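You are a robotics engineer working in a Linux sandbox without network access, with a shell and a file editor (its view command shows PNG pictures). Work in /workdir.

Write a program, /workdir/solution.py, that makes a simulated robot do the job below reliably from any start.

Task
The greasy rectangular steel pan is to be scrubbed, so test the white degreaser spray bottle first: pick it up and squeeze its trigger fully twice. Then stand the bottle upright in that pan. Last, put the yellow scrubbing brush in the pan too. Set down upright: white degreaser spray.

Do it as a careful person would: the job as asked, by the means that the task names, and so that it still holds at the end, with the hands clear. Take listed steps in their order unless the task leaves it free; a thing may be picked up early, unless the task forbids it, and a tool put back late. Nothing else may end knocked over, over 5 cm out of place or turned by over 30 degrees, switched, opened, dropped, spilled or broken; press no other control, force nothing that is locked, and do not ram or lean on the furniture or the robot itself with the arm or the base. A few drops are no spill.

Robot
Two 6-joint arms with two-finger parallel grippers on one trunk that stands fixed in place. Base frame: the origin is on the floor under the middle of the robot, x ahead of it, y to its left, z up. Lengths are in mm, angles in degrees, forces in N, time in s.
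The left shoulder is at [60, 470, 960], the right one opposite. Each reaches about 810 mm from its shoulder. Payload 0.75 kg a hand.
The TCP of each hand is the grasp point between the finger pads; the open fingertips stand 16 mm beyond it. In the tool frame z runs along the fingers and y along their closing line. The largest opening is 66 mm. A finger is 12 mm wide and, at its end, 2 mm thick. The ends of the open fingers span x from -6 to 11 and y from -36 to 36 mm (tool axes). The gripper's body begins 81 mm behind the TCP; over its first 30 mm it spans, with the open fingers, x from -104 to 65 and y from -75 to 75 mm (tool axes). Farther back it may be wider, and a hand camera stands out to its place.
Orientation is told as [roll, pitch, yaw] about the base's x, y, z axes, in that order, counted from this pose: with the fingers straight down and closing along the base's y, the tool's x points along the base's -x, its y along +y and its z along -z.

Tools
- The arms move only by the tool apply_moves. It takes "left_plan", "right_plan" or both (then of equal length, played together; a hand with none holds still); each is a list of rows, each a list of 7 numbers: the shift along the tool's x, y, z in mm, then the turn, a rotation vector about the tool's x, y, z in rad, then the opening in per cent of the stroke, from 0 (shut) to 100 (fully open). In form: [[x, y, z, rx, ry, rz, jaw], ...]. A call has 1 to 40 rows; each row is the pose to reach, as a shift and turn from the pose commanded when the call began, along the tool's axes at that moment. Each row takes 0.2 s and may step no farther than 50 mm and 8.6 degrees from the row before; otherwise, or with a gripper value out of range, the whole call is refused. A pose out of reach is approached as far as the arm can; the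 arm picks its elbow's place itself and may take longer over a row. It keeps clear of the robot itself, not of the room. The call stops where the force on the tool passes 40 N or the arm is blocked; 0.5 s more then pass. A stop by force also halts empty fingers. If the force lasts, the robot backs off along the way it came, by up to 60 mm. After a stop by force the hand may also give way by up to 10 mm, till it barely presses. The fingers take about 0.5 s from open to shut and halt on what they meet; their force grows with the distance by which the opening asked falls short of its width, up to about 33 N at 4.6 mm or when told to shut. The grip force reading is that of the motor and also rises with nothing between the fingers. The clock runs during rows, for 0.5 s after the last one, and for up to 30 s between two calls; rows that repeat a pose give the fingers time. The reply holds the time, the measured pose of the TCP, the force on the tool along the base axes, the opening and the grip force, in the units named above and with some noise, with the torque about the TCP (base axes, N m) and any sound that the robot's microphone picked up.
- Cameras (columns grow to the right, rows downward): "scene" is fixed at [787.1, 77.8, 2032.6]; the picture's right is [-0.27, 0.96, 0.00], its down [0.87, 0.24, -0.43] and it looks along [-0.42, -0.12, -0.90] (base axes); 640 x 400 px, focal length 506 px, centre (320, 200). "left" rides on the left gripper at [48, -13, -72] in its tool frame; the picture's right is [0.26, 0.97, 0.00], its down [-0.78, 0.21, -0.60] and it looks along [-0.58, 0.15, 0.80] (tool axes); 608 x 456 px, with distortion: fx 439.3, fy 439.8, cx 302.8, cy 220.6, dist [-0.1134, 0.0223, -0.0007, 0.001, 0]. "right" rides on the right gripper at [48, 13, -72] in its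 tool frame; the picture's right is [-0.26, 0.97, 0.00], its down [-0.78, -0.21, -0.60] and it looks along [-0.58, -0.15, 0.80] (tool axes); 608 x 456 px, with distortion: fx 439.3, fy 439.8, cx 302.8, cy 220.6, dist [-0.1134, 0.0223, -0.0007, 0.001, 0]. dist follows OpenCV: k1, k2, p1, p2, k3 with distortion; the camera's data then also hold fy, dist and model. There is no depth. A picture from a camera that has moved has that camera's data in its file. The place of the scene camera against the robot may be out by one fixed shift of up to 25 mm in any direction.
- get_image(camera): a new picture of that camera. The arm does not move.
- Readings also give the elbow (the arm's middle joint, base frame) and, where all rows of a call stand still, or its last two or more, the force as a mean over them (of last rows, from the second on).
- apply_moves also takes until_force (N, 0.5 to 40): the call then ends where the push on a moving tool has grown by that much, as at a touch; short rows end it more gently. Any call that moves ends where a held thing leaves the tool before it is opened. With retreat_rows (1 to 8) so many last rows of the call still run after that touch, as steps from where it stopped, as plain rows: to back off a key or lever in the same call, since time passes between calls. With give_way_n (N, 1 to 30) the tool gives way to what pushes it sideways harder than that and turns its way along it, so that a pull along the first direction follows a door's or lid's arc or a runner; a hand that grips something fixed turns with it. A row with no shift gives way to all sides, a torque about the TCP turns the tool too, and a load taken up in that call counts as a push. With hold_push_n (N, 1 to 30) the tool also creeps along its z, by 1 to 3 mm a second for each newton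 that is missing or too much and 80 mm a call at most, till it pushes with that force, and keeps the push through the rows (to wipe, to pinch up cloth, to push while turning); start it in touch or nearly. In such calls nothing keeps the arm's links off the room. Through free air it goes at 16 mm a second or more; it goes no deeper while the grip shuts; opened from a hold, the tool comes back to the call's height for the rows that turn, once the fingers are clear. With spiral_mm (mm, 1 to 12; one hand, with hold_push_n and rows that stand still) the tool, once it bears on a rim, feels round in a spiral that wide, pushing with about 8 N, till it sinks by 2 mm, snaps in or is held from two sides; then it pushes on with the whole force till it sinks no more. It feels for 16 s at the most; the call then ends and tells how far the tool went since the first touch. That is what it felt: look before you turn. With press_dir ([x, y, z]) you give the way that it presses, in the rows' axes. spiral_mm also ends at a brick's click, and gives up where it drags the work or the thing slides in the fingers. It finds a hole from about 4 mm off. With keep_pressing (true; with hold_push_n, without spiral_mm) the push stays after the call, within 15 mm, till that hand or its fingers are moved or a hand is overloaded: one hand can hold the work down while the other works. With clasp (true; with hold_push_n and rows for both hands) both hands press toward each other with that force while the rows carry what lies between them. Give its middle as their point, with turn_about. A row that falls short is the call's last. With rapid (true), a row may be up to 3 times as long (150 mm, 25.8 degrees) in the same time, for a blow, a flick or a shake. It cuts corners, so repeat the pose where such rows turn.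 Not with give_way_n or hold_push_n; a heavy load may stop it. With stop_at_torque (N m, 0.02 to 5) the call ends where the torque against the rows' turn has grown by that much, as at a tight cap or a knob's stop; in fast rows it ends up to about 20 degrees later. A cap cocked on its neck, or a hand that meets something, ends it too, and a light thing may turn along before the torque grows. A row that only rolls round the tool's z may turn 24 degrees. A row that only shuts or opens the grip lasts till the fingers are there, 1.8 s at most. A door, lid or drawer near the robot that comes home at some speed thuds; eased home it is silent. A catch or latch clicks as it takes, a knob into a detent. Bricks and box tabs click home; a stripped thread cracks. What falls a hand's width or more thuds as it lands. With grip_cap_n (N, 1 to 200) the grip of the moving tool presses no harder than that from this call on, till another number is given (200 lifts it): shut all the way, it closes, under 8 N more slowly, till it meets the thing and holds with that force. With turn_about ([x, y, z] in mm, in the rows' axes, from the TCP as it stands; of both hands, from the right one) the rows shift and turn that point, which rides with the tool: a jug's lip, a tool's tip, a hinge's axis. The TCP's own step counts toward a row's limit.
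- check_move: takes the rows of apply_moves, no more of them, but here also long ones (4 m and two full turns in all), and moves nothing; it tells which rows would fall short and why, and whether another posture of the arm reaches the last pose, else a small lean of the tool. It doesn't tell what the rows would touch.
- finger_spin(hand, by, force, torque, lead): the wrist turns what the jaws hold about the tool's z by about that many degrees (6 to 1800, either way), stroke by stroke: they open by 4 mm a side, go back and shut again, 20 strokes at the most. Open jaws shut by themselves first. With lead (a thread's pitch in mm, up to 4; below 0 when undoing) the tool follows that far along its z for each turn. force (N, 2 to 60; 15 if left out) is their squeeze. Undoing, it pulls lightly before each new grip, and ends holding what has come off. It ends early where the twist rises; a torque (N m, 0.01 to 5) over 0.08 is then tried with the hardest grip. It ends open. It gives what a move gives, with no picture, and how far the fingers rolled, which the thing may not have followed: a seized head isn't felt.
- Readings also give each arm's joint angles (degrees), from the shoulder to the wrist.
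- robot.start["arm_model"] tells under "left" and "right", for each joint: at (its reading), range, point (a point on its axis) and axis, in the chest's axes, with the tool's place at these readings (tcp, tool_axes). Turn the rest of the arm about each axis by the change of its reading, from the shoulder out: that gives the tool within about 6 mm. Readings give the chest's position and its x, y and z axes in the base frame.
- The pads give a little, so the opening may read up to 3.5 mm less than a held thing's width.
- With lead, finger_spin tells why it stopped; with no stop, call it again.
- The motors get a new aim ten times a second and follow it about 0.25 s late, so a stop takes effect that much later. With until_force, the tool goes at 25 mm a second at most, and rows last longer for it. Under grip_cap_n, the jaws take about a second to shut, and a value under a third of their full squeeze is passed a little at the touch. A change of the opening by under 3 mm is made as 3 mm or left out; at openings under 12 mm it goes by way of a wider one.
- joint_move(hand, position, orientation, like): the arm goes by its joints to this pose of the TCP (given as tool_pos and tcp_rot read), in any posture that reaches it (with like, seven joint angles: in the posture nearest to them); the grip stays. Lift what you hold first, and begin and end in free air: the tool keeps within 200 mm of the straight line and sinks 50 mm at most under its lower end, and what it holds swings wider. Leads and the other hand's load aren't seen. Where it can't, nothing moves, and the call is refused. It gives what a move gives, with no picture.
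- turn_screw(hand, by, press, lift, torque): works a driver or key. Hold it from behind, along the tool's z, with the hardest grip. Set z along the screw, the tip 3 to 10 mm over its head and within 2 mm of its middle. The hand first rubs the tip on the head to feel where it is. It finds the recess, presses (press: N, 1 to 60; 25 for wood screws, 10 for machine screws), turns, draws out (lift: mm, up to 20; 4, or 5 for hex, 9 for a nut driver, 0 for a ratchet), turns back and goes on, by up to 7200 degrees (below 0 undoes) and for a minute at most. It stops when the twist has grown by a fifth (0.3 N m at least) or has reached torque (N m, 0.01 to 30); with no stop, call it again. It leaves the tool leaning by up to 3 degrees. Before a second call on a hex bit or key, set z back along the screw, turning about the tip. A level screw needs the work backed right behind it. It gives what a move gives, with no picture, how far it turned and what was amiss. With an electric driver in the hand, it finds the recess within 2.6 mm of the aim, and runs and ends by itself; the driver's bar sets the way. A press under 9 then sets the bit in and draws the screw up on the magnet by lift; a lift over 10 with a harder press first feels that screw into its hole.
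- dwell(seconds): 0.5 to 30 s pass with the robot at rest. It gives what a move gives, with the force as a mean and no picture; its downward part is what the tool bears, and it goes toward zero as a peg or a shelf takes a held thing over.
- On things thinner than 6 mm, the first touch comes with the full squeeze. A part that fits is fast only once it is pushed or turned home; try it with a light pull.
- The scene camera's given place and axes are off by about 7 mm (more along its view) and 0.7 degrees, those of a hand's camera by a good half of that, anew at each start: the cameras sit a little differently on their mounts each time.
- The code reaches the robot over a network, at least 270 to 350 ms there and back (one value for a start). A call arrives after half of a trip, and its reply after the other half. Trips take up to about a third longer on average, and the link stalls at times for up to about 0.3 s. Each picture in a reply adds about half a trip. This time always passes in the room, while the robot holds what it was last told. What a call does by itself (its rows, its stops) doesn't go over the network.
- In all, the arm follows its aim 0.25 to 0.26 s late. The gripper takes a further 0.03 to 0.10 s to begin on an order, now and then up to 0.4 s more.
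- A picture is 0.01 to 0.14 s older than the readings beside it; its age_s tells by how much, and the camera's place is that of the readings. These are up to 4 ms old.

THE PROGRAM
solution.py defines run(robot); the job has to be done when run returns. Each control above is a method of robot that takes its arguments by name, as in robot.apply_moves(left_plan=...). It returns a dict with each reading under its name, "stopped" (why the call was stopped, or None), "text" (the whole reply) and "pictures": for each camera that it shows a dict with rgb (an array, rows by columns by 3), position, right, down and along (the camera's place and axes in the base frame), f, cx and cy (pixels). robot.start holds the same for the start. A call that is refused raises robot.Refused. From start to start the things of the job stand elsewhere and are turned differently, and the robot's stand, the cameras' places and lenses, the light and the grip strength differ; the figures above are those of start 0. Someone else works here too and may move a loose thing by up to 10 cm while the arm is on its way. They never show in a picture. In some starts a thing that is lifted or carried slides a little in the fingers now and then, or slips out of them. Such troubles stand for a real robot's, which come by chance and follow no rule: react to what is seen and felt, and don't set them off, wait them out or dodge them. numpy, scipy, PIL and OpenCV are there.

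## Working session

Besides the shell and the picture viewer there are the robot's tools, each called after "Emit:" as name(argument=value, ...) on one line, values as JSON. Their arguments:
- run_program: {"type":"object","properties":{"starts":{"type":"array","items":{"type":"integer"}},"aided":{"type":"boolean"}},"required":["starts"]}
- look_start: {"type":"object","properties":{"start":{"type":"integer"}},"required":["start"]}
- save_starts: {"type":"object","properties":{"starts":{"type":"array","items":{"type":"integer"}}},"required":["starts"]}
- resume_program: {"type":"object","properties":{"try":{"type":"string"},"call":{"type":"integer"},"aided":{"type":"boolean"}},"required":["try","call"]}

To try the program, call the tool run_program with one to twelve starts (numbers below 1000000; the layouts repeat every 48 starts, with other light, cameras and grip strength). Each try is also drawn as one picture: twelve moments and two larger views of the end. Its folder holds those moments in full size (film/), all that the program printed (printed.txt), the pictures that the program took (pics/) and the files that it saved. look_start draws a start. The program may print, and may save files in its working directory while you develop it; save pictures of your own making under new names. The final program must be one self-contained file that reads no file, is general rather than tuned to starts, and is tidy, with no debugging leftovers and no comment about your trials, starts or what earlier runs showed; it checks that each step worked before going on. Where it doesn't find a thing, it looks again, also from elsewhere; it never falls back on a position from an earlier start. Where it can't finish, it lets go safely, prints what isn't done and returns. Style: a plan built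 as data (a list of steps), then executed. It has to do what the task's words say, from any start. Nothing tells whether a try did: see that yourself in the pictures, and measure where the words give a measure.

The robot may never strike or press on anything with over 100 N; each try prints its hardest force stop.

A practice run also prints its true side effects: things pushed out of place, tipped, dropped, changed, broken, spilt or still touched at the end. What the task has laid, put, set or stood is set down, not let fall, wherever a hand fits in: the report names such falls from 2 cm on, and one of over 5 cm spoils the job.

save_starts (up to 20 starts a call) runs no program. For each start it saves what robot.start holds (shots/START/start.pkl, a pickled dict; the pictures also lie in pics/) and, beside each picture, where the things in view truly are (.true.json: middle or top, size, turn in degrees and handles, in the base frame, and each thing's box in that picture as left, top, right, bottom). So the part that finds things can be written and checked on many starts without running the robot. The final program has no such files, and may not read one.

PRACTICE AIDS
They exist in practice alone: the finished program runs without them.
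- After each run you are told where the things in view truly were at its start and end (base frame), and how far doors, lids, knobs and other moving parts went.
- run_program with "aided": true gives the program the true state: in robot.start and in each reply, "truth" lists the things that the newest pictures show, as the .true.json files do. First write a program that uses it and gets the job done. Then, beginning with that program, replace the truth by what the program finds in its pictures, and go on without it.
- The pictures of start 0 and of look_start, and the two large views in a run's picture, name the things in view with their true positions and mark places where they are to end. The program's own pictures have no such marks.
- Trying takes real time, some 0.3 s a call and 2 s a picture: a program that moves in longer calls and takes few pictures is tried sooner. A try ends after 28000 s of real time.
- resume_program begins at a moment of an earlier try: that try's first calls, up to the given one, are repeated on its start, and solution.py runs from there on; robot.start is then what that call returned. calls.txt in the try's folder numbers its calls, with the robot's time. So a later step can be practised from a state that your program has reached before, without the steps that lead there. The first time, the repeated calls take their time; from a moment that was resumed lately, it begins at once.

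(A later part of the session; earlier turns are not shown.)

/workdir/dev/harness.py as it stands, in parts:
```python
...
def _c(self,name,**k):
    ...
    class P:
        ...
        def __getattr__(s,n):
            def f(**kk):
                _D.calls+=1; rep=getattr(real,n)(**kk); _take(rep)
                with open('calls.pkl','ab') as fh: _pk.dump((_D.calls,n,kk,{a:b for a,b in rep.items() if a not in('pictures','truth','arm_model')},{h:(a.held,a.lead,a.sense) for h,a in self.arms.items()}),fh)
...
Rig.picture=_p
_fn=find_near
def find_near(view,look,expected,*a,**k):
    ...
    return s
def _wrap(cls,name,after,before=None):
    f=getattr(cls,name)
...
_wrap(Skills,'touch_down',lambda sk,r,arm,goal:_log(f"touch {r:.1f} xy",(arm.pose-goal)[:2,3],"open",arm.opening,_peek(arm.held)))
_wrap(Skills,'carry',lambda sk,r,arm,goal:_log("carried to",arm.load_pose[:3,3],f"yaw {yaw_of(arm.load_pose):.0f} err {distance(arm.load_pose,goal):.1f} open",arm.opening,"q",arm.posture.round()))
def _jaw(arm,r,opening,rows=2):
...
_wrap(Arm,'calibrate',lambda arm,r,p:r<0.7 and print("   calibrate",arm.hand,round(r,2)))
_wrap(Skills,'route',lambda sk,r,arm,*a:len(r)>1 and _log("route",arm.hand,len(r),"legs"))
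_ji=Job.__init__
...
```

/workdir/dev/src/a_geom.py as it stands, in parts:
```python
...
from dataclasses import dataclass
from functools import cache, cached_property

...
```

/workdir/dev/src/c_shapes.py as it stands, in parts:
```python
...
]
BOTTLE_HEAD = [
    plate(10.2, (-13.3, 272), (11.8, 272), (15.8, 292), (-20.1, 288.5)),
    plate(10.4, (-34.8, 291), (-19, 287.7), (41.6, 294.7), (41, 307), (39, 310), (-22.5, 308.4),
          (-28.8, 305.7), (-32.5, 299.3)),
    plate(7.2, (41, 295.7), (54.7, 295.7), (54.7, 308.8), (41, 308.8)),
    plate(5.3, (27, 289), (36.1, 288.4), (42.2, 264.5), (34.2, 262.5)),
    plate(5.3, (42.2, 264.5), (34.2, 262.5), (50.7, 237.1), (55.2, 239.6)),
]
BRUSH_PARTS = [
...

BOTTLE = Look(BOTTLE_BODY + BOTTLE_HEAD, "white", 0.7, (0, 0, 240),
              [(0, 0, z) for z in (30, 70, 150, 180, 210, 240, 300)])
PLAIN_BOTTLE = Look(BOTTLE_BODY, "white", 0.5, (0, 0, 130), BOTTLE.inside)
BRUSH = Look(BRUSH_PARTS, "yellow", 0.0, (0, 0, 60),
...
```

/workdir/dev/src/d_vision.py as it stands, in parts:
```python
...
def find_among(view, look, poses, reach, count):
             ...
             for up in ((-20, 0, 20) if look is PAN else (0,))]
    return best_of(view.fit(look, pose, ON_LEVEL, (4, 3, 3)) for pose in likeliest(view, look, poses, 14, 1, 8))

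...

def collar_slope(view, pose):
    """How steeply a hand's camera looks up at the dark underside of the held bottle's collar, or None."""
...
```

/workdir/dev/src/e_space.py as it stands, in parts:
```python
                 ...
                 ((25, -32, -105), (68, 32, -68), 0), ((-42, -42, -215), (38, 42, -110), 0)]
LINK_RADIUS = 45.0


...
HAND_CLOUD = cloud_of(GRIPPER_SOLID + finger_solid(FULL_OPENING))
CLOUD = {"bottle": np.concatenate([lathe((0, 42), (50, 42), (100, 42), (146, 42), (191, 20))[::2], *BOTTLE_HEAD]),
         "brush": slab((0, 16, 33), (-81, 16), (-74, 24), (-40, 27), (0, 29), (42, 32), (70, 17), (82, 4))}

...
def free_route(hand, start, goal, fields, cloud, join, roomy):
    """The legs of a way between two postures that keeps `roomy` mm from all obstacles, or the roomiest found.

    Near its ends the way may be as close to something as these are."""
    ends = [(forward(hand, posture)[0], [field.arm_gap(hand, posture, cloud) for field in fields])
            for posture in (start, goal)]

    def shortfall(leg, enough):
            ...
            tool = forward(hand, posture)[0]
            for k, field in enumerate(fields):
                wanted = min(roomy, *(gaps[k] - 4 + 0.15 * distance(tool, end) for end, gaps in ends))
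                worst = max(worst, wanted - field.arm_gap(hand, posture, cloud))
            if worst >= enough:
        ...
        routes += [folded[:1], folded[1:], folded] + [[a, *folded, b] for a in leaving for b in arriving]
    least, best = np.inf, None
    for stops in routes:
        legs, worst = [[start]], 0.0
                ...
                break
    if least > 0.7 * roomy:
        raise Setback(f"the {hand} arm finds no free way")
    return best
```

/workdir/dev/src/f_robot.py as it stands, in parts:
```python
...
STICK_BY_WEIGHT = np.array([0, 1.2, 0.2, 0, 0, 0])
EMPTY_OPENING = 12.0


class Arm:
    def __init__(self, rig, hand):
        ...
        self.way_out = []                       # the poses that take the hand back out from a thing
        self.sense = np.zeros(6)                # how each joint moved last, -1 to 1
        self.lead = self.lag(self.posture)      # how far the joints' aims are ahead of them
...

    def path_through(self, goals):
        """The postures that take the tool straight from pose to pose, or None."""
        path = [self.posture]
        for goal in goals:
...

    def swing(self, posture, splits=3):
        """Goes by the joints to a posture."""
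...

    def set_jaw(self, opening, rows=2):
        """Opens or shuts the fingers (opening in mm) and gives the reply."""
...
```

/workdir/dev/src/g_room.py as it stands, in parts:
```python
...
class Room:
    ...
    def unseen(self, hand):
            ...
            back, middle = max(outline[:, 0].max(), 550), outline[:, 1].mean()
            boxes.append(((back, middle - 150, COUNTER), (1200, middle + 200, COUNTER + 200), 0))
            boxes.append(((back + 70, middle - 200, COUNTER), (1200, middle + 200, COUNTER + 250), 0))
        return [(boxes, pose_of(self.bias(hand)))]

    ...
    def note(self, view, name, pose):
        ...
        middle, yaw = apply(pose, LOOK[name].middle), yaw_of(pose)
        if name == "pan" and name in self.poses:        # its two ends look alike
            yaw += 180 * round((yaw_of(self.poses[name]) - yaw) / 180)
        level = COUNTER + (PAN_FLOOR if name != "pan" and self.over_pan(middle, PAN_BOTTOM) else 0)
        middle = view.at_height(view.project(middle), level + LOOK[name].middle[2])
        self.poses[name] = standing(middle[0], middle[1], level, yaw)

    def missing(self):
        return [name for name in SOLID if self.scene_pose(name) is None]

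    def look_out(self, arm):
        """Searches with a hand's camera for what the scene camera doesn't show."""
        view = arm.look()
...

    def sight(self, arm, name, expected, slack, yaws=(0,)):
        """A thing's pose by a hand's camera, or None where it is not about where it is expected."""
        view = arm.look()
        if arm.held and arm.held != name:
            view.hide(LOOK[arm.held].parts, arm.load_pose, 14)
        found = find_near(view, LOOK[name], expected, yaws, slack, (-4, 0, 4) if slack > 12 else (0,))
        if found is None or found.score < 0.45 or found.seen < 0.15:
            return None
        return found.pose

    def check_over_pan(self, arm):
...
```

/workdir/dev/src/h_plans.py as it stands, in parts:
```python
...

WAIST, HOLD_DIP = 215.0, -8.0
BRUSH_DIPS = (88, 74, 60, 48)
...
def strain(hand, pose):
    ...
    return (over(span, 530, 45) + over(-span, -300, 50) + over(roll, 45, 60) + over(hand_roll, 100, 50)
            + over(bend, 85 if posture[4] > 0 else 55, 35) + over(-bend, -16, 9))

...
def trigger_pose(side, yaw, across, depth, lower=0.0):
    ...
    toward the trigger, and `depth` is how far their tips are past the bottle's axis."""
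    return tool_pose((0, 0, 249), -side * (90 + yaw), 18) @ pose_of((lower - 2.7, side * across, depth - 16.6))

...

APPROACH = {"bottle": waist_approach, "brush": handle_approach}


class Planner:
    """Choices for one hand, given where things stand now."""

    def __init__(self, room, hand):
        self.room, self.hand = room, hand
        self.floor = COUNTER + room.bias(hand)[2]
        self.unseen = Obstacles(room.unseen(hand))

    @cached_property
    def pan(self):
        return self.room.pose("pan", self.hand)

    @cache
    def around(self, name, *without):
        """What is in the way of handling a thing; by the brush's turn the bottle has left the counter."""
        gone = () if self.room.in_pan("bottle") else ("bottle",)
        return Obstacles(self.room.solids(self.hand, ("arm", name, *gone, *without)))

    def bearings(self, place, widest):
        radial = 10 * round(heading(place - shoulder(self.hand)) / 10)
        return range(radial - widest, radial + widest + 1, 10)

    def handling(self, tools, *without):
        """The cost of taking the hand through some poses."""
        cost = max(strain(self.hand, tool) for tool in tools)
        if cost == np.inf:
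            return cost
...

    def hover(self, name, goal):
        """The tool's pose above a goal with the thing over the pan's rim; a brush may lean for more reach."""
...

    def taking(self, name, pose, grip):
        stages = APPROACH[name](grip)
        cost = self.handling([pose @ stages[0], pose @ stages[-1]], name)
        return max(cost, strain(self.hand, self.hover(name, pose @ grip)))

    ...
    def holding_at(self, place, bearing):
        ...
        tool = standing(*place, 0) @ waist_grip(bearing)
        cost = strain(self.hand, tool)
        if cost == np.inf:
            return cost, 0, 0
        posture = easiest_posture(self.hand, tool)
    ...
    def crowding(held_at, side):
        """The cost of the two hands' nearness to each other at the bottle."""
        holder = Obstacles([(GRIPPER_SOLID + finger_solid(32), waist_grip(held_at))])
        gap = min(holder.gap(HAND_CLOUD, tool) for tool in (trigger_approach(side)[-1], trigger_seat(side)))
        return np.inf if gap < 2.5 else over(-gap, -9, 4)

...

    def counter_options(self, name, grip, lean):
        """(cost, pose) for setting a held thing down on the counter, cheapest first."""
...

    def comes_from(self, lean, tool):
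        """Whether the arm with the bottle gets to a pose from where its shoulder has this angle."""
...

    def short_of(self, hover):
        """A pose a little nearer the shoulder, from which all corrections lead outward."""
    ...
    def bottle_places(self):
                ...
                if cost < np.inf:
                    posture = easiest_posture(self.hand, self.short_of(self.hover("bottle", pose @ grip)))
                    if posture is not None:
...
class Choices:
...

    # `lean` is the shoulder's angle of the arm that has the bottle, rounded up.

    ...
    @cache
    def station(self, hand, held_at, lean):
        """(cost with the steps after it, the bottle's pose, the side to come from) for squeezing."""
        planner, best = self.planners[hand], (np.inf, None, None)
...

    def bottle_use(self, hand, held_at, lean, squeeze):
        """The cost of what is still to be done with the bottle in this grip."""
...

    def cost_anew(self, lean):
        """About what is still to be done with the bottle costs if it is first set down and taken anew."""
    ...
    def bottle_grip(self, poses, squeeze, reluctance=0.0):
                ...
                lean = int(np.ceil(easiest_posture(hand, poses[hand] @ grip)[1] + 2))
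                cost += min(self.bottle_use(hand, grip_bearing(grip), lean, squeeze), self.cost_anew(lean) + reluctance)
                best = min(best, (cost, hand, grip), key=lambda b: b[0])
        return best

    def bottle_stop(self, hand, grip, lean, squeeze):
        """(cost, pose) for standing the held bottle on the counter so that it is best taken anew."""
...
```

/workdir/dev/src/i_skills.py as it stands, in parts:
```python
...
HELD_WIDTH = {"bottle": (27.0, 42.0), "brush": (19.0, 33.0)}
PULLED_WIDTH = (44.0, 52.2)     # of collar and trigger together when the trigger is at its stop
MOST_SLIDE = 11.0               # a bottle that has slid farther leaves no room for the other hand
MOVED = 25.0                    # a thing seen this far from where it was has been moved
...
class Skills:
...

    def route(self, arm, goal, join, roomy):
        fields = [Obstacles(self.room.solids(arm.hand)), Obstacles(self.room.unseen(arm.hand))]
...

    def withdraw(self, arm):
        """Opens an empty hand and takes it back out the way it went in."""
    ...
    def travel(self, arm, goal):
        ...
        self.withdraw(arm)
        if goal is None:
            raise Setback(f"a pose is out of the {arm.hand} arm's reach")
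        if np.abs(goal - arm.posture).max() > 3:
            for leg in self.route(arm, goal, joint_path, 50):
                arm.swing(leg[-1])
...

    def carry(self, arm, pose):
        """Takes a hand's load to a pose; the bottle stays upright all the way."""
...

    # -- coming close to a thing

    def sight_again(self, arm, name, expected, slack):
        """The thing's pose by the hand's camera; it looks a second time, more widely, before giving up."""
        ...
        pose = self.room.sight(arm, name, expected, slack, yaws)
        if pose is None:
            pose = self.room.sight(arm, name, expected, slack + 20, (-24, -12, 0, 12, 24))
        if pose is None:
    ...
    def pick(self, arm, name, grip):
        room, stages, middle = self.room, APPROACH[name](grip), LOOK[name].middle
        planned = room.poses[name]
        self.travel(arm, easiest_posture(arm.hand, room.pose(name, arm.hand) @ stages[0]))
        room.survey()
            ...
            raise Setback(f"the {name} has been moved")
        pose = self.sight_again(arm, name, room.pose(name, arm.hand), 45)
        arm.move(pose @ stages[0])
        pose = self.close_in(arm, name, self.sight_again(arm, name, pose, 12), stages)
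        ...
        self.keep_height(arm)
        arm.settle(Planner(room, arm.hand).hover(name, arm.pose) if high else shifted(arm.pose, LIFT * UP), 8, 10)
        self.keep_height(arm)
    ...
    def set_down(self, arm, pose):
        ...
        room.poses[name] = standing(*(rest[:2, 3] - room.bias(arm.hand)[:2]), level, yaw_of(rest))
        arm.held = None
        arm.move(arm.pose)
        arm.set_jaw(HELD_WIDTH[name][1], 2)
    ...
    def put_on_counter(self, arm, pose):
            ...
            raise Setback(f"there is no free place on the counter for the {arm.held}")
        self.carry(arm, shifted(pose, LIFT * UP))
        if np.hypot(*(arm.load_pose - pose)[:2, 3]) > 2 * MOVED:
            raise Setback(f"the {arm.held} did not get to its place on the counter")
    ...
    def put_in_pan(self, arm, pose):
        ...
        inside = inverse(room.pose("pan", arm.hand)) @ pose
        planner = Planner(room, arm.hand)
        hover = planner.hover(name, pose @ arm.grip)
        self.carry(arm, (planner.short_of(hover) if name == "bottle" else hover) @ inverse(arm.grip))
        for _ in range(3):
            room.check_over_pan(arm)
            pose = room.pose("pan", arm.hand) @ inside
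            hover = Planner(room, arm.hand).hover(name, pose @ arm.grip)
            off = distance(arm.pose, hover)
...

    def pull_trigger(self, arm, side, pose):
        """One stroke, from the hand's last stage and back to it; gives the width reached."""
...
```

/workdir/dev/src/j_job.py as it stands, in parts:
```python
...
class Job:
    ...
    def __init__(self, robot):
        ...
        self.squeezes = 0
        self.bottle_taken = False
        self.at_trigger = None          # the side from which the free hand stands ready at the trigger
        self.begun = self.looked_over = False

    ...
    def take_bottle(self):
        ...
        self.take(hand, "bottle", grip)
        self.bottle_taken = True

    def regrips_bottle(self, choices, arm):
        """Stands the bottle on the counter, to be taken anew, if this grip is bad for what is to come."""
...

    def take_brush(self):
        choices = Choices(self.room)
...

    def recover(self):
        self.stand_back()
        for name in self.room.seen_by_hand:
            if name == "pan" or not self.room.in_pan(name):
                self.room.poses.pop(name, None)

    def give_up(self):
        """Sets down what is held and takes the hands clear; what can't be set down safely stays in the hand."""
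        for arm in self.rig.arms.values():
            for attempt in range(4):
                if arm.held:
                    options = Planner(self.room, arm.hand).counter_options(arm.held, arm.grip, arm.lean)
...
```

```bash
cd /workdir/dev; cp -r src src_036; python - <<'E'
import re
def sub(f,a,b,n=1):
    s=open('src/'+f).read(); assert s.count(a)>=1,(f,a); assert n==0 or s.count(a)==n,(f,a,s.count(a)); open('src/'+f,'w').write(s.replace(a,b))
# docstring
s=open('src/a_geom.py').read()
open('src/a_geom.py','w').write('''"""Tests the degreaser spray, stands it in the steel pan and lays the scrubbing brush beside it.

One hand holds the bottle by its neck while the other squeezes the trigger against the collar.
The job is the list PLAN at the end of this file. run() always takes the first step that isn't
done, so a step that went wrong, or was undone by someone, is taken up again.
"""

'''+s.replace("from functools import cache, cached_property","from functools import cache, cached_property, partial"))
# shapes: the pulled trigger
sub('c_shapes.py','''BOTTLE_HEAD = [
    plate(10.2''','''TRIGGER_PIVOT, TRIGGER_STOP = np.array([33.5, 0, 293]), 22
TRIGGER = [
    plate(5.3, (27, 289), (36.1, 288.4), (42.2, 264.5), (34.2, 262.5)),
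    plate(5.3, (42.2, 264.5), (34.2, 262.5), (50.7, 237.1), (55.2, 239.6)),
]
BOTTLE_HEAD = [
    plate(10.2''')
sub('c_shapes.py','''(41, 308.8)),
    plate(5.3, (27, 289), (36.1, 288.4), (42.2, 264.5), (34.2, 262.5)),
    plate(5.3, (42.2, 264.5), (34.2, 262.5), (50.7, 237.1), (55.2, 239.6)),
]''','''(41, 308.8)),
]''')
sub('c_shapes.py','''BOTTLE = Look(BOTTLE_BODY + BOTTLE_HEAD, "white", 0.7, (0, 0, 240),
              [(0, 0, z) for z in (30, 70, 150, 180, 210, 240, 300)])
''','''def bottle_look(pulled):
    trigger = [TRIGGER_PIVOT + (part - TRIGGER_PIVOT) @ spin("y", pulled).T for part in TRIGGER]
    return Look(BOTTLE_BODY + BOTTLE_HEAD + trigger, "white", 0.7, (0, 0, 240),
                [(0, 0, z) for z in (30, 70, 150, 180, 210, 240, 300)])


BOTTLE = bottle_look(0)
''')
sub('d_vision.py','''def collar_slope(view, pose):''','''def trigger_pull(view, pose):
    """By how many degrees a close picture shows the trigger pulled, or None."""
    found = {angle: find_near(view, bottle_look(angle), pose, (-12, 0, 12), 10) for angle in (10, 14, 16, 18, 20, 22)}
    scores = {angle: s.score + 0.02 * (angle == TRIGGER_STOP) for angle, s in found.items() if s and s.score > 0.45}
    return max(scores, key=scores.get, default=None)


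def collar_slope(view, pose):''')
# space
sub('e_space.py','''lathe((0, 42), (50, 42), (100, 42), (146, 42), (191, 20))[::2], *BOTTLE_HEAD]),''','''lathe((0, 42), (50, 42), (100, 42), (146, 42), (191, 20))[::2],
                                   *BOTTLE_HEAD, *TRIGGER]),''')
sub('e_space.py','''LINK_RADIUS = 45.0
''','''TRUNK_SOLID = [((-150, -110, 0), (40, 110, 1500), 0), ((-100, -350, 0), (80, 350, 930), 0)]
LINK_RADIUS = 45.0
''')
sub('e_space.py','''    """The legs of a way between two postures that keeps `roomy` mm from all obstacles, or the roomiest found.

    Near its ends the way may be as close to something as these are."""
    ends = [(forward(hand, posture)[0], [field.arm_gap(hand, posture, cloud) for field in fields])
            for posture in (start, goal)]
''','''    """The legs of a way between two postures that keeps about `roomy` mm from all obstacles, or None.

    `fields` lists obstacles with how sure they are. Near its ends the way may be as close to them as these are."""
    ends = [(forward(hand, posture)[0], [field.arm_gap(hand, posture, cloud) for field, _ in fields])
            for posture in (start, goal)]
''')
sub('e_space.py','''            for k, field in enumerate(fields):''','''            for k, (field, sureness) in enumerate(fields):''')
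sub('e_space.py','''worst = max(worst, wanted - field.arm_gap(hand, posture, cloud))''','''worst = max(worst, sureness * (wanted - field.arm_gap(hand, posture, cloud)))''')
sub('e_space.py','''    least, best = np.inf, None
    for stops in routes:''','''    least, best = 0.7 * roomy, None
    for stops in routes:''')
sub('e_space.py','''    if least > 0.7 * roomy:
        raise Setback(f"the {hand} arm finds no free way")
    return best''','''    return best''')
# robot
sub('f_robot.py','''EMPTY_OPENING = 12.0
''','''EMPTY_OPENING = 12.0
SWING = np.array([32, 25, 32, 60, 50, 60])      # the most that each joint turns in one joint_move
''')
sub('f_robot.py','''        self.sense = np.zeros(6) ''','''        self.goal, self.shunned = None, []      # the pose that it last set out for, and those that ended badly
        self.sense = np.zeros(6) ''')
s=open('src/f_robot.py').read()
a,b=s.index('    def swing(self'),s.index('    def set_jaw')
s=s[:a]+'''    def swing(self, goal):
        """Goes by the joints to a posture, in steps too short for the robot to choose another way."""
        start = self.posture
        for posture in np.linspace(start, goal, int((np.abs(goal - start) / SWING).max()) + 2)[1:]:
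            sense, lead = self.sense, self.lead
            aim = self.aim_for(posture, self.posture)
            with warnings.catch_warnings(action="ignore"):
                angles = Rotation.from_matrix(aim[:3, :3] @ FINGERS_DOWN).as_euler("xyz", degrees=True)
            try:
                self.rig.call("joint_move", hand=self.hand, position=aim[:3, 3].tolist(),
                              orientation=angles.tolist(), like=np.insert(posture, 2, 0).tolist())
            except Refusal:
                self.sense, self.lead = sense, lead
                self.follow(joint_path(self.hand, self.posture, posture), 20)

'''+s[b:]
open('src/f_robot.py','w').write(s)
# room
sub('g_room.py','''            boxes.append(((back, middle - 150, COUNTER), (1200, middle + 200, COUNTER + 200), 0))
            boxes.append(((back + 70, middle - 200, COUNTER), (1200, middle + 200, COUNTER + 250), 0))
''','''            boxes.append(((back + 130, middle - 140, COUNTER), (1200, middle + 100, COUNTER + 130), 100))
''')
sub('g_room.py','''        if name == "pan" and name in self.poses:        # its two ends look alike
            yaw += 180 * round((yaw_of(self.poses[name]) - yaw) / 180)
        level = COUNTER + (PAN_FLOOR if name != "pan" and self.over_pan(middle, PAN_BOTTOM) else 0)
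        middle = view.at_height(view.project(middle), level + LOOK[name].middle[2])
''','''        level = COUNTER + (PAN_FLOOR if name != "pan" and self.over_pan(middle, PAN_BOTTOM) else 0)
        middle = view.at_height(view.project(middle), level + LOOK[name].middle[2])
        if name in self.poses:      # from afar, a thing's two ends are easily mistaken for each other
            before = self.poses[name]
            if name == "pan":
                yaw += 180 * round((yaw_of(before) - yaw) / 180)
            elif np.hypot(*(middle - before[:3, 3])[:2]) < 40 and abs(wrap(yaw - yaw_of(before))) > 35:
                yaw = yaw_of(before)
''')
sub('g_room.py','''    def sight(self, arm, name, expected, slack, yaws=(0,)):
        """A thing's pose by a hand's camera, or None where it is not about where it is expected."""
        view = arm.look()
        if arm.held and arm.held != name:
            view.hide(LOOK[arm.held].parts, arm.load_pose, 14)
        found = find_near(view, LOOK[name], expected, yaws, slack, (-4, 0, 4) if slack > 12 else (0,))
        if found is None or found.score < 0.45 or found.seen < 0.15:
            return None
        return found.pose
''','''    def sight(self, arm, name, expected, slack, yaws, all_round):
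        """A thing's pose by a hand's camera, or None where it is not about where it is expected."""
        search = partial(find_near, arm.look(), LOOK[name], slack=slack, tilts=(-4, 0, 4) if slack > 12 else (0,))
        found = search(expected, yaws)
        for turn in range(60, 360, 60) if all_round else ():
            other = search(expected, range(turn - 24, turn + 25, 12))
            if other and (not found or other.worth > found.worth + 0.03):
                found = other
        return found.pose if found and found.score > 0.45 and found.seen > 0.15 else None
''')
E
grep -n "tilts\|def find_near" src/*.py harness.py
```

```text
src/d_vision.py:283:def find_near(view, look, expected, yaws, slack, tilts=(0,)):
src/d_vision.py:290:                     depth * unit(sight)) for yaw in yaws for depth in depths for tilt in tilts]
src/g_room.py:125:        search = partial(find_near, arm.look(), LOOK[name], slack=slack, tilts=(-4, 0, 4) if slack > 12 else (0,))
harness.py:56:def find_near(view,look,expected,*a,**k):
```

```bash
cd /workdir/dev; grep -v "TEXT" ../runs/036_start2044/log.txt | cut -c1-220 | sed -n '6,14p'; python - <<'E'
from st import *
cs=calls('036_start2044')
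for c in cs:
    if 3<=c[0]<=17 and c[1]!='get_image':
        print(c[0],c[1],c[2].get('like') and np.round(c[2]['like']), c[3].get('right_joint angles'), c[3].get('right_tool_pos'), c[3].get('time_s'))
E
```

```text
   [3 t6] pick right bottle bearing -60 dip -8
   [5 t16] #2 survey bottle [ 680. -241.  855.] 81 err [  1.  -18.5] brush [ 337. -347.  855.] -104 err [ -5.6 -16. ] pan [470. 140. 855.] 148 err [  0.9 -11.8]
   [6 t16] #3 r bottle sc 0.78 seen 0.32 col 1.00 d [ 3.  -5.5 -6.7] dyaw -2 tilt 3.0 tcp [-66.5 114.4 222. ]
  setback: a pose is out of the right arm's reach
   [8 t22] #4 survey bottle [ 680. -241.  855.] 81 err [  0.8 -18.5] brush [ 337. -347.  855.] -104 err [ -5.6 -16. ] pan [470. 140. 855.] 148 err [  0.9 -11.7]
pick up the bottle
   [8 t22] pick right bottle bearing -60 dip -8
   [16 t35] #5 survey bottle [ 680. -241.  855.] 81 err [  1.  -18.5] brush [ 337. -347.  855.] -104 err [ -5.6 -16. ] pan [470. 140. 855.] 148 err [  1.2 -12. ]
   [17 t35] #6 r bottle sc 0.81 seen 0.53 col 1.00 d [-0.1 -6.7 13.4] dyaw -1 tilt 2.8 tcp [-63.5 113.1 206.8]
4 joint_move [ 19.  10.   0. 123.  -3. -50.   2.] [18.3, 9.8, 0.0, 122.4, 174.8, 50.8, -175.0] [557.9, -290.5, 1073.8] 16.0
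7 joint_move [-40. -42.   0. 100.   0.  95.   0.] [-39.8, -41.8, 0.0, 100.0, -0.2, 94.9, 0.1] [205.3, -591.9, 1203.6] 22.1
10 joint_move [-10. -16.   0. 111.  -1.  22.   1.] [-10.1, -16.0, 0.0, 111.0, -2.5, 22.4, 2.2] [503.2, -552.5, 1146.4] 29.7
12 joint_move [  5.  -3.   0. 117.  -3. -14.   2.] [4.5, -3.1, 0.0, 116.8, -3.4, -14.3, 2.6] [573.1, -426.2, 1109.7] 31.8
14 joint_move [ 12.   3.   0. 120.  -3. -32.   2.] [11.9, 3.3, 0.0, 119.6, -2.4, -32.5, 1.8] [576.0, -356.7, 1091.7] 33.5
15 joint_move [ 19.  10.   0. 123.  -3. -50.   2.] [19.3, 9.9, 0.0, 122.4, -2.3, -50.6, 1.6] [557.9, -288.8, 1072.3] 34.9
```

```bash
cd /workdir/dev; cat > ed.py <<'E'
def sub(f,a,b,n=1):
    s=open('/workdir/dev/src/'+f).read(); assert s.count(a)>=1,(f,a); assert n==0 or s.count(a)==n,(f,a,s.count(a)); open('/workdir/dev/src/'+f,'w').write(s.replace(a,b))
def cut(f,a,b,new):
    s=open('/workdir/dev/src/'+f).read(); i=s.index(a); j=s.index(b,i) if b else len(s); open('/workdir/dev/src/'+f,'w').write(s[:i]+new+s[j:])
E
python - <<'E'
from ed import *
P='h_plans.py'
sub(P,'WAIST, HOLD_DIP = 215.0, -8.0','WAIST, HOLD_DIP = 209.0, -8.0')
sub(P,'tool_pose((0, 0, 249),','tool_pose((0, 0, 247),')
sub(P,'''+ over(bend, 85 if posture[4] > 0 else 55, 35) + over(-bend, -16, 9))''','''+ over(bend, 85 if posture[4] > 0 else 55, 35) + over(-bend, -16, 9) + over(posture[0], 75, 12))''')
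cut(P,'    def hover(self, name, goal):','    def taking(','')
cut(P,'    def short_of(self, hover):','    @cached_property\n    def bottle_places','')
sub(P,'''APPROACH = {"bottle": waist_approach, "brush": handle_approach}
''','''APPROACH = {"bottle": waist_approach, "brush": handle_approach}


def over_rim(hand, name, goal):
    """The tool's pose above a goal with the thing over the pan's rim; a brush may lean for more reach."""
    tool = shifted(goal, OVER_RIM * UP)
    outward = unit((goal[:3, 3] - shoulder(hand)) * (1, 1, 0))
    for lean in (0, 8, 16, 24) if name == "brush" else (0,):
        above = turned(tool, turn_matrix(np.radians(lean) * np.cross(outward, UP)), tool[:3, 3])
        above = shifted(above, 1.3 * lean * UP)
        if stretch(hand, above) < 578:
            break
    return above


def short_of(hand, tool):
    """A pose a little nearer the shoulder, from which all corrections lead outward."""
    return shifted(tool, -12 * unit((tool[:3, 3] - shoulder(hand)) * (1, 1, 0)))


def anywhere(pose):
    return True
''')
sub(P,'self.hover(','over_rim(self.hand, ',0)
sub(P,'self.short_of(','short_of(self.hand, ',0)
sub(P,'''    def handling(self, tools, *without):
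        """The cost of taking the hand through some poses."""
        cost = max(strain(self.hand, tool) for tool in tools)
''','''    def effort(self, tool):
        """The cost of a pose of the tool, raised for each time that it has ended badly."""
        shunned = self.room.rig.arms[self.hand].shunned
        return strain(self.hand, tool) + 3 * sum(distance(tool, s) < 40 and angle_between(tool, s) < 15 for s in shunned)

    def handling(self, tools, *without):
        """The cost of taking the hand through some poses."""
        cost = max(self.effort(tool) for tool in tools)
''')
sub(P,'''        cost = strain(self.hand, tool)
        if cost == np.inf:
            return cost, 0, 0''','''        cost = self.effort(tool)
        if cost == np.inf:
            return cost, 0, 0''')
sub(P,'''        """The cost of the two hands' nearness to each other at the bottle."""''','''        """The cost of the two hands' nearness to each other, and of a holding finger under the trigger's tip."""''')
sub(P,'''return np.inf if gap < 2.5 else over(-gap, -9, 4)''','''return np.inf if gap < 2.5 else over(-gap, -9, 4) + 2 * (95 < abs(held_at) < 165)''')
cut(P,'    def counter_options(','    def comes_from(','''    def spot_below(self, arm):
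        """The pose of a held thing if it were set straight down, on the counter or in the pan."""
        load = arm.load_pose
        inside = self.room.over_pan(load[:3, 3] - self.room.bias(self.hand), PAN_BOTTOM)
        return standing(*load[:2, 3], self.floor + PAN_FLOOR * inside, yaw_of(load))

    def counter_options(self, arm):
        """(cost, pose) for setting a held thing down on the counter, cheapest first."""
        name, grip = arm.held, arm.grip
        poses = [standing(*place, bearing - heading(grip[:3, 2]))
                 for place in self.counter_places()[::2] for bearing in self.bearings(place, 80)[::2]]
        poses = [pose for pose in poses if name != "bottle" or self.comes_from(arm.lean, shifted(pose @ grip, LIFT * UP))]
        options = []
        for pose in poses + [below for below in [self.spot_below(arm)] if below[2, 3] == self.floor]:
            cost = self.room_for(name, pose)
            options.append((cost if cost == np.inf else cost + self.putting(name, pose, grip), pose))
        return sorted((option for option in options if option[0] < np.inf), key=lambda option: option[0])

''')
cut(P,'    # `lean` is the shoulder','    @cached_property\n    def least_place','''    # `lean` is the shoulder's angle of the arm that has the bottle, rounded up, and `passable` tells
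    # whether it finds a way to a pose of the bottle; for later steps that is taken for granted.

    @cache
    def bottle_place(self, hand, lean=-90, held_at=0, passable=anywhere):
        """(cost, the bottle's pose) for standing it in the pan with room left for the brush."""
        best = (np.inf, None)
        for cost, place, bearing, farthest in self.planners[hand].bottle_places:
            if cost < best[0] and lean <= farthest:
                cost += min(self.brush_way(*np.round(place - self.room.bias(hand))[:2])[0], 30)
                if cost < best[0] and passable(pose := standing(*place, bearing - held_at)):
                    best = (cost, pose)
        return best

''')
cut(P,'    @cache\n    def station(','    def bottle_use(','''    @cache
    def station(self, hand, lean, held_at, passable=anywhere):
        """(cost with the steps after it, the bottle's pose, the side to come from) for squeezing."""
        planner, best = self.planners[hand], (np.inf, None, None)
        for least, place in planner.stations:
            for bearing in planner.bearings(place, 80):
                cost, next_lean, farthest = planner.holding_at(place, bearing)
                if least + cost + self.least_place < best[0] and lean <= farthest:
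                    yaw = wrap(bearing - held_at)
                    squeezing, side = planner.squeezing_at(place, yaw)
                    cost += least + squeezing + planner.crowding(held_at, side)
                    if cost + self.least_place < best[0]:
                        cost += min(self.bottle_place(hand, next_lean)[0], self.cost_anew(next_lean))
                        if cost < best[0] and passable(pose := standing(*place, yaw)):
                            best = (cost, pose, side)
        return best

''')
cut(P,'    def bottle_use(','    def cost_anew(','')
sub(P,'''                cost += min(self.bottle_use(hand, grip_bearing(grip), lean, squeeze), self.cost_anew(lean) + reluctance)
''','''                use = self.station(hand, lean, grip_bearing(grip)) if squeeze else self.bottle_place(hand, lean)
                cost += min(use[0], self.cost_anew(lean) + reluctance)
''')
cut(P,'    def bottle_stop(',None,'''    def bottle_stop(self, arm, squeeze, passable):
        """(cost, pose) for standing the held bottle on the counter so that it is best taken anew."""
        best = (np.inf, None)
        for rank, (cost, pose) in enumerate(self.planners[arm.hand].counter_options(arm)):
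            if cost + SECOND_PICK + self.least_place + 1 < best[0] and (rank < 60 or best[0] == np.inf):
                poses = {arm.hand: pose, OTHER[arm.hand]: self.for_other(arm.hand, pose)}
                cost += SECOND_PICK + self.bottle_grip(poses, squeeze, 10)[0]
                if cost < best[0] and passable(pose):
                    best = (cost, pose)
        return best
''')
sub('f_robot.py','''    def path_through(self, goals):
        """The postures that take the tool straight from pose to pose, or None."""
        path = [self.posture]''','''    def path_through(self, goals, start=None):
        """The postures that take the tool straight from pose to pose, or None."""
        path = [self.posture if start is None else start]''')
S='i_skills.py'
sub(S,'''PULLED_WIDTH = (44.0, 52.2)     # of collar and trigger together when the trigger is at its stop
MOST_SLIDE = 11.0  ''','''PULLED_WIDTH = (44.0, 52.2)     # of collar and trigger together when the trigger is at its stop
MOST_SLIDE = 14.0  ''')
cut(S,'    def route(','    def withdraw(','''    def route(self, arm, goal):
        """The legs of a way to a posture, or None; the bottle stays upright on it."""
        if goal is None:
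            return None
        fields = [(Obstacles(self.room.solids(arm.hand) + [(TRUNK_SOLID, np.eye(4))]), 1.0),
                  (Obstacles(self.room.unseen(arm.hand)), 0.5)]
        join = level_path if arm.held == "bottle" else joint_path
        return free_route(arm.hand, arm.posture, goal, fields, arm.cloud, join, 32 if arm.held else 50)

    def way_down(self, arm, pose):
        """The tool's poses from above a place for the held thing down to it."""
        goal = pose @ arm.grip
        if not self.room.over_pan(pose[:3, 3] - self.room.bias(arm.hand), PAN_BOTTOM):
            return [shifted(goal, LIFT * UP), goal]
        above = over_rim(arm.hand, arm.held, goal)
        return [short_of(arm.hand, above) if arm.held == "bottle" else above, above, goal]

    def can_carry(self, arm, pose):
        return self.route(arm, easiest_posture(arm.hand, pose @ arm.grip)) is not None

    def can_put(self, arm, pose):
        first, *further = self.way_down(arm, pose)
        legs = self.route(arm, easiest_posture(arm.hand, first))
        return legs is not None and arm.path_through(further, legs[-1][-1]) is not None

    def legs_to(self, arm, goal):
        legs = self.route(arm, goal)
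        if legs is None:
            raise Setback(f"the {arm.hand} arm finds no free way")
        return legs

''')
sub(S,'''        if goal is None:
            raise Setback(f"a pose is out of the {arm.hand} arm's reach")
        if np.abs(goal - arm.posture).max() > 3:
            for leg in self.route(arm, goal, joint_path, 50):''','''        if goal is None or np.abs(goal - arm.posture).max() > 3:
            for leg in self.legs_to(arm, goal):''')
cut(S,'    def carry(','    # -- coming close','''    def carry(self, arm, goal):
        """Takes a laden hand to a pose."""
        arm.goal = goal
        for leg in self.legs_to(arm, easiest_posture(arm.hand, goal)):
            arm.follow(leg, 18)
        arm.settle(goal, 4, 12)
        self.keep_height(arm)

''')
cut(S,'    def sight_again(','        if pose is None:\n            raise Setback(f"the {arm.hand} hand','''    def sight_again(self, arm, name, expected, slack, all_round=False):
        """The thing's pose by the hand's camera; it looks a second time, more widely, before giving up."""
        pose = self.room.sight(arm, name, expected, slack, (-12, 0, 12) if slack > MOVED else (0,), all_round)
        if pose is None:
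            pose = self.room.sight(arm, name, expected, slack + 20, (-24, -12, 0, 12, 24), all_round)
''')
sub(S,'''        planned = room.poses[name]
''','''        planned, arm.goal = room.poses[name], room.pose(name, arm.hand) @ grip
''')
sub(S,'''        pose = self.sight_again(arm, name, room.pose(name, arm.hand), 45)
''','''        pose = self.sight_again(arm, name, room.pose(name, arm.hand), 45, all_round=True)
        if abs(wrap(yaw_of(pose) - yaw_of(planned))) > 36:
            room.poses[name] = standing(*room.poses[name][:3, 3], yaw_of(pose))
            raise Setback(f"the {name} is turned otherwise than it seemed")
''')
sub(S,'Planner(room, arm.hand).hover(name, arm.pose)','over_rim(arm.hand, name, arm.pose)')
sub(S,'''        self.carry(arm, shifted(pose, LIFT * UP))
''','''        self.carry(arm, self.way_down(arm, pose)[0])
''')
sub(S,'''        planner = Planner(room, arm.hand)
        hover = planner.hover(name, pose @ arm.grip)
        self.carry(arm, (planner.short_of(hover) if name == "bottle" else hover) @ inverse(arm.grip))
''','''        self.carry(arm, self.way_down(arm, pose)[0])
''')
sub(S,'Planner(room, arm.hand).hover(name, pose @ arm.grip)','over_rim(arm.hand, name, pose @ arm.grip)')
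sub(S,'''        arm.held = None
        arm.move(arm.pose)''','''        arm.held = arm.goal = None
        arm.move(arm.pose)''')
cut(S,'    def pull_trigger(',None,'''    def pull_trigger(self, arm, side, pose, lower):
        """One stroke, from the hand's last stage and back to it; gives whether the trigger reached its stop."""
        *stages, seat = [shifted(stage, -lower * UP) for stage in (*trigger_approach(side), trigger_seat(side))]
        pose = self.close_in(arm, "bottle", pose, stages[-2:])
        arm.way_out = [pose @ stage for stage in stages[::-1]]
        arm.move(pose @ seat, pace=5)
        arm.set_jaw(0, 5)
        width, view = arm.opening, arm.look()
        arm.set_jaw(FULL_OPENING, 3)
        arm.move(*arm.way_out[:2], pace=5)
        arm.way_out = arm.way_out[2:]
        pulled = trigger_pull(view, pose)
        if pulled is None:
            return PULLED_WIDTH[0] < width < PULLED_WIDTH[1]
        return PULLED_WIDTH[0] < width < PULLED_WIDTH[1] + 1.5 and pulled == TRIGGER_STOP

''')
J='j_job.py'
sub(J,'''        self.bottle_taken = False
''','''        self.bottle_taken = False
        self.bad_grip = False           # the trigger can't be worked with the bottle held as it is
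''')
sub(J,'''        self.bottle_taken = True
''','''        self.bottle_taken, self.bad_grip = True, False
''')
cut(J,'    def regrips_bottle(','    def take_brush(','''    def regrips_bottle(self, choices, arm, cost):
        """Stands the bottle on the counter, to be taken anew, if going on in this grip costs more."""
        if cost < choices.cost_anew(arm.lean):
            return False
        anew, pose = choices.bottle_stop(arm, self.squeezes < 2, partial(self.skills.can_put, arm))
        if cost < anew:
            return False
        self.skills.put_on_counter(arm, pose)
        return True

    def check_grip(self, holder):
        self.skills.measure_slide(holder)
        if holder.grip[2, 3] > WAIST + MOST_SLIDE:
            raise Setback("the bottle has slid in the fingers")

    def present_trigger(self):
        holder, choices = self.rig.holding("bottle"), Choices(self.room)
        cost, station, side = np.inf, None, None
        if not self.bad_grip and holder.grip[2, 3] <= WAIST + MOST_SLIDE:
            cost, station, side = choices.station(holder.hand, holder.lean, grip_bearing(holder.grip),
                                                  partial(self.skills.can_carry, holder))
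        if not self.regrips_bottle(choices, holder, cost):
            self.skills.carry(holder, station @ holder.grip)
            self.check_grip(holder)
            self.skills.reach_for_trigger(self.rig.other(holder), side)
            self.at_trigger = side

    def squeeze(self):
        holder = self.rig.holding("bottle")
        arm = self.rig.other(holder)
        for lower in (0, 4):
            self.check_grip(holder)
            pose = self.skills.sight_again(arm, "bottle", self.room.pose("bottle", arm.hand), 10)
            if self.skills.pull_trigger(arm, self.at_trigger, pose, lower):
                self.squeezes += 1
                return
        self.bad_grip = True
        raise Setback("the trigger does not go all the way")

    def stand_bottle(self):
        self.stand_back()
        if self.room.missing():
            return
        arm, choices = self.rig.holding("bottle"), Choices(self.room)
        self.skills.keep_height(arm)
        cost, pose = choices.bottle_place(arm.hand, arm.lean, heading(arm.grip[:3, 2]), partial(self.skills.can_put, arm))
        if not self.regrips_bottle(choices, arm, cost):
            self.skills.put_in_pan(arm, pose)
            self.stand_back()

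''')
cut(J,'    def recover(self):','@dataclass(frozen=True)\nclass Step','''    def recover(self):
        for arm in self.rig.arms.values():
            if arm.goal is not None:
                arm.shunned, arm.goal = arm.shunned + [arm.goal], None
        self.stand_back()
        for name in self.room.seen_by_hand:
            if name == "pan" or not self.room.in_pan(name):
                self.room.poses.pop(name, None)

    def give_up(self):
        """Sets down what is held, where there is room or else where it is, and takes the hands clear."""
        for arm in self.rig.arms.values():
            for _ in range(3):
                if arm.held:
                    options = Planner(self.room, arm.hand).counter_options(arm)
                    pose = next((pose for _, pose in options if self.skills.can_put(arm, pose)), None)
                    with reported():
                        self.skills.put_on_counter(arm, pose)
                    arm.shunned += [arm.goal] * (arm.goal is not None)
            if arm.held:
                with reported():
                    self.skills.set_down(arm, Planner(self.room, arm.hand).spot_below(arm))
        with reported():
            self.skills.park()


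''')
E
python - <<'E'
s=open('/workdir/dev/harness.py').read()
a=s.index('_fn=find_near'); b=s.index('def _wrap(')
s=s[:a]+'''_fn=find_near; _D.found=[]
def find_near(view,look,expected,*a,**k):
    s=_fn(view,look,expected,*a,**k); _D.found.append(s); return s
_sg=Room.sight
def _s(room,arm,name,expected,*a):
    _D.found=[]; p=_sg(room,arm,name,expected,*a); look=LOOK[name]
    _D.rec['fits'].append((name,expected,p,a)); _save()
    s=next((s for s in _D.found if s and s.pose is p),_D.found[0])
    if s is None: _log(f"#{_D.n} {name} none")
    else:
        L=inverse(s.pose)@arm.pose
        _log(f"#{_D.n} {_D.rec['cam'][0]} {name} sc {s.score:.2f} seen {s.seen:.2f} col {s.colour:.2f} d",apply(s.pose,look.middle)-apply(expected,look.middle),f"dyaw {wrap(yaw_of(s.pose)-yaw_of(expected)):.0f} tilt {tilt_of(s.pose):.1f} tcp",L[:3,3])
    return p
Room.sight=_s
_tpull=trigger_pull
def trigger_pull(view,pose):
    _D.found=[]; a=_tpull(view,pose); _log('PULL',a,[s and round(s.score,2) for s in _D.found]); return a
'''+s[b:]
s=s.replace('''f"yaw {yaw_of(arm.load_pose):.0f} err {distance(arm.load_pose,goal):.1f} open"''','''f"yaw {yaw_of(arm.load_pose):.0f} err {distance(arm.pose,goal):.1f} open"''')
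s=s.replace("_wrap(Skills,'route',lambda","_wrap(Skills,'legs_to',lambda")
s=s.replace('''_D.calls+=1; rep=getattr(real,n)(**kk); _take(rep)''','''
                try: rep=getattr(real,n)(**kk)
                except real.Refused as e: _log("REFUSED",n,str(e)[:300],np.round(kk.get('like',0))); raise
                _D.calls+=1; _take(rep)''')
open('/workdir/dev/harness.py','w').write(s)
E
./mk.sh; grep -n "except real" -B4 -A3 harness.py
```

```text
34-        def __getattr__(s,n):
35-            def f(**kk):
36-                
37-                try: rep=getattr(real,n)(**kk)
38:                except real.Refused as e: _log("REFUSED",n,str(e)[:300],np.round(kk.get('like',0))); raise
39-                _D.calls+=1; _take(rep)
40-                with open('calls.pkl','ab') as fh: _pk.dump((_D.calls,n,kk,{a:b for a,b in rep.items() if a not in('pictures','truth','arm_model')},{h:(a.held,a.lead,a.sense) for h,a in self.arms.items()}),fh)
41-                extra=[l for l in rep["text"].split("\n") if l.strip() and not l.startswith(("left_","right_","chest","time","left joints","right joints","truth","pictures","taken","stops so far"))]
```

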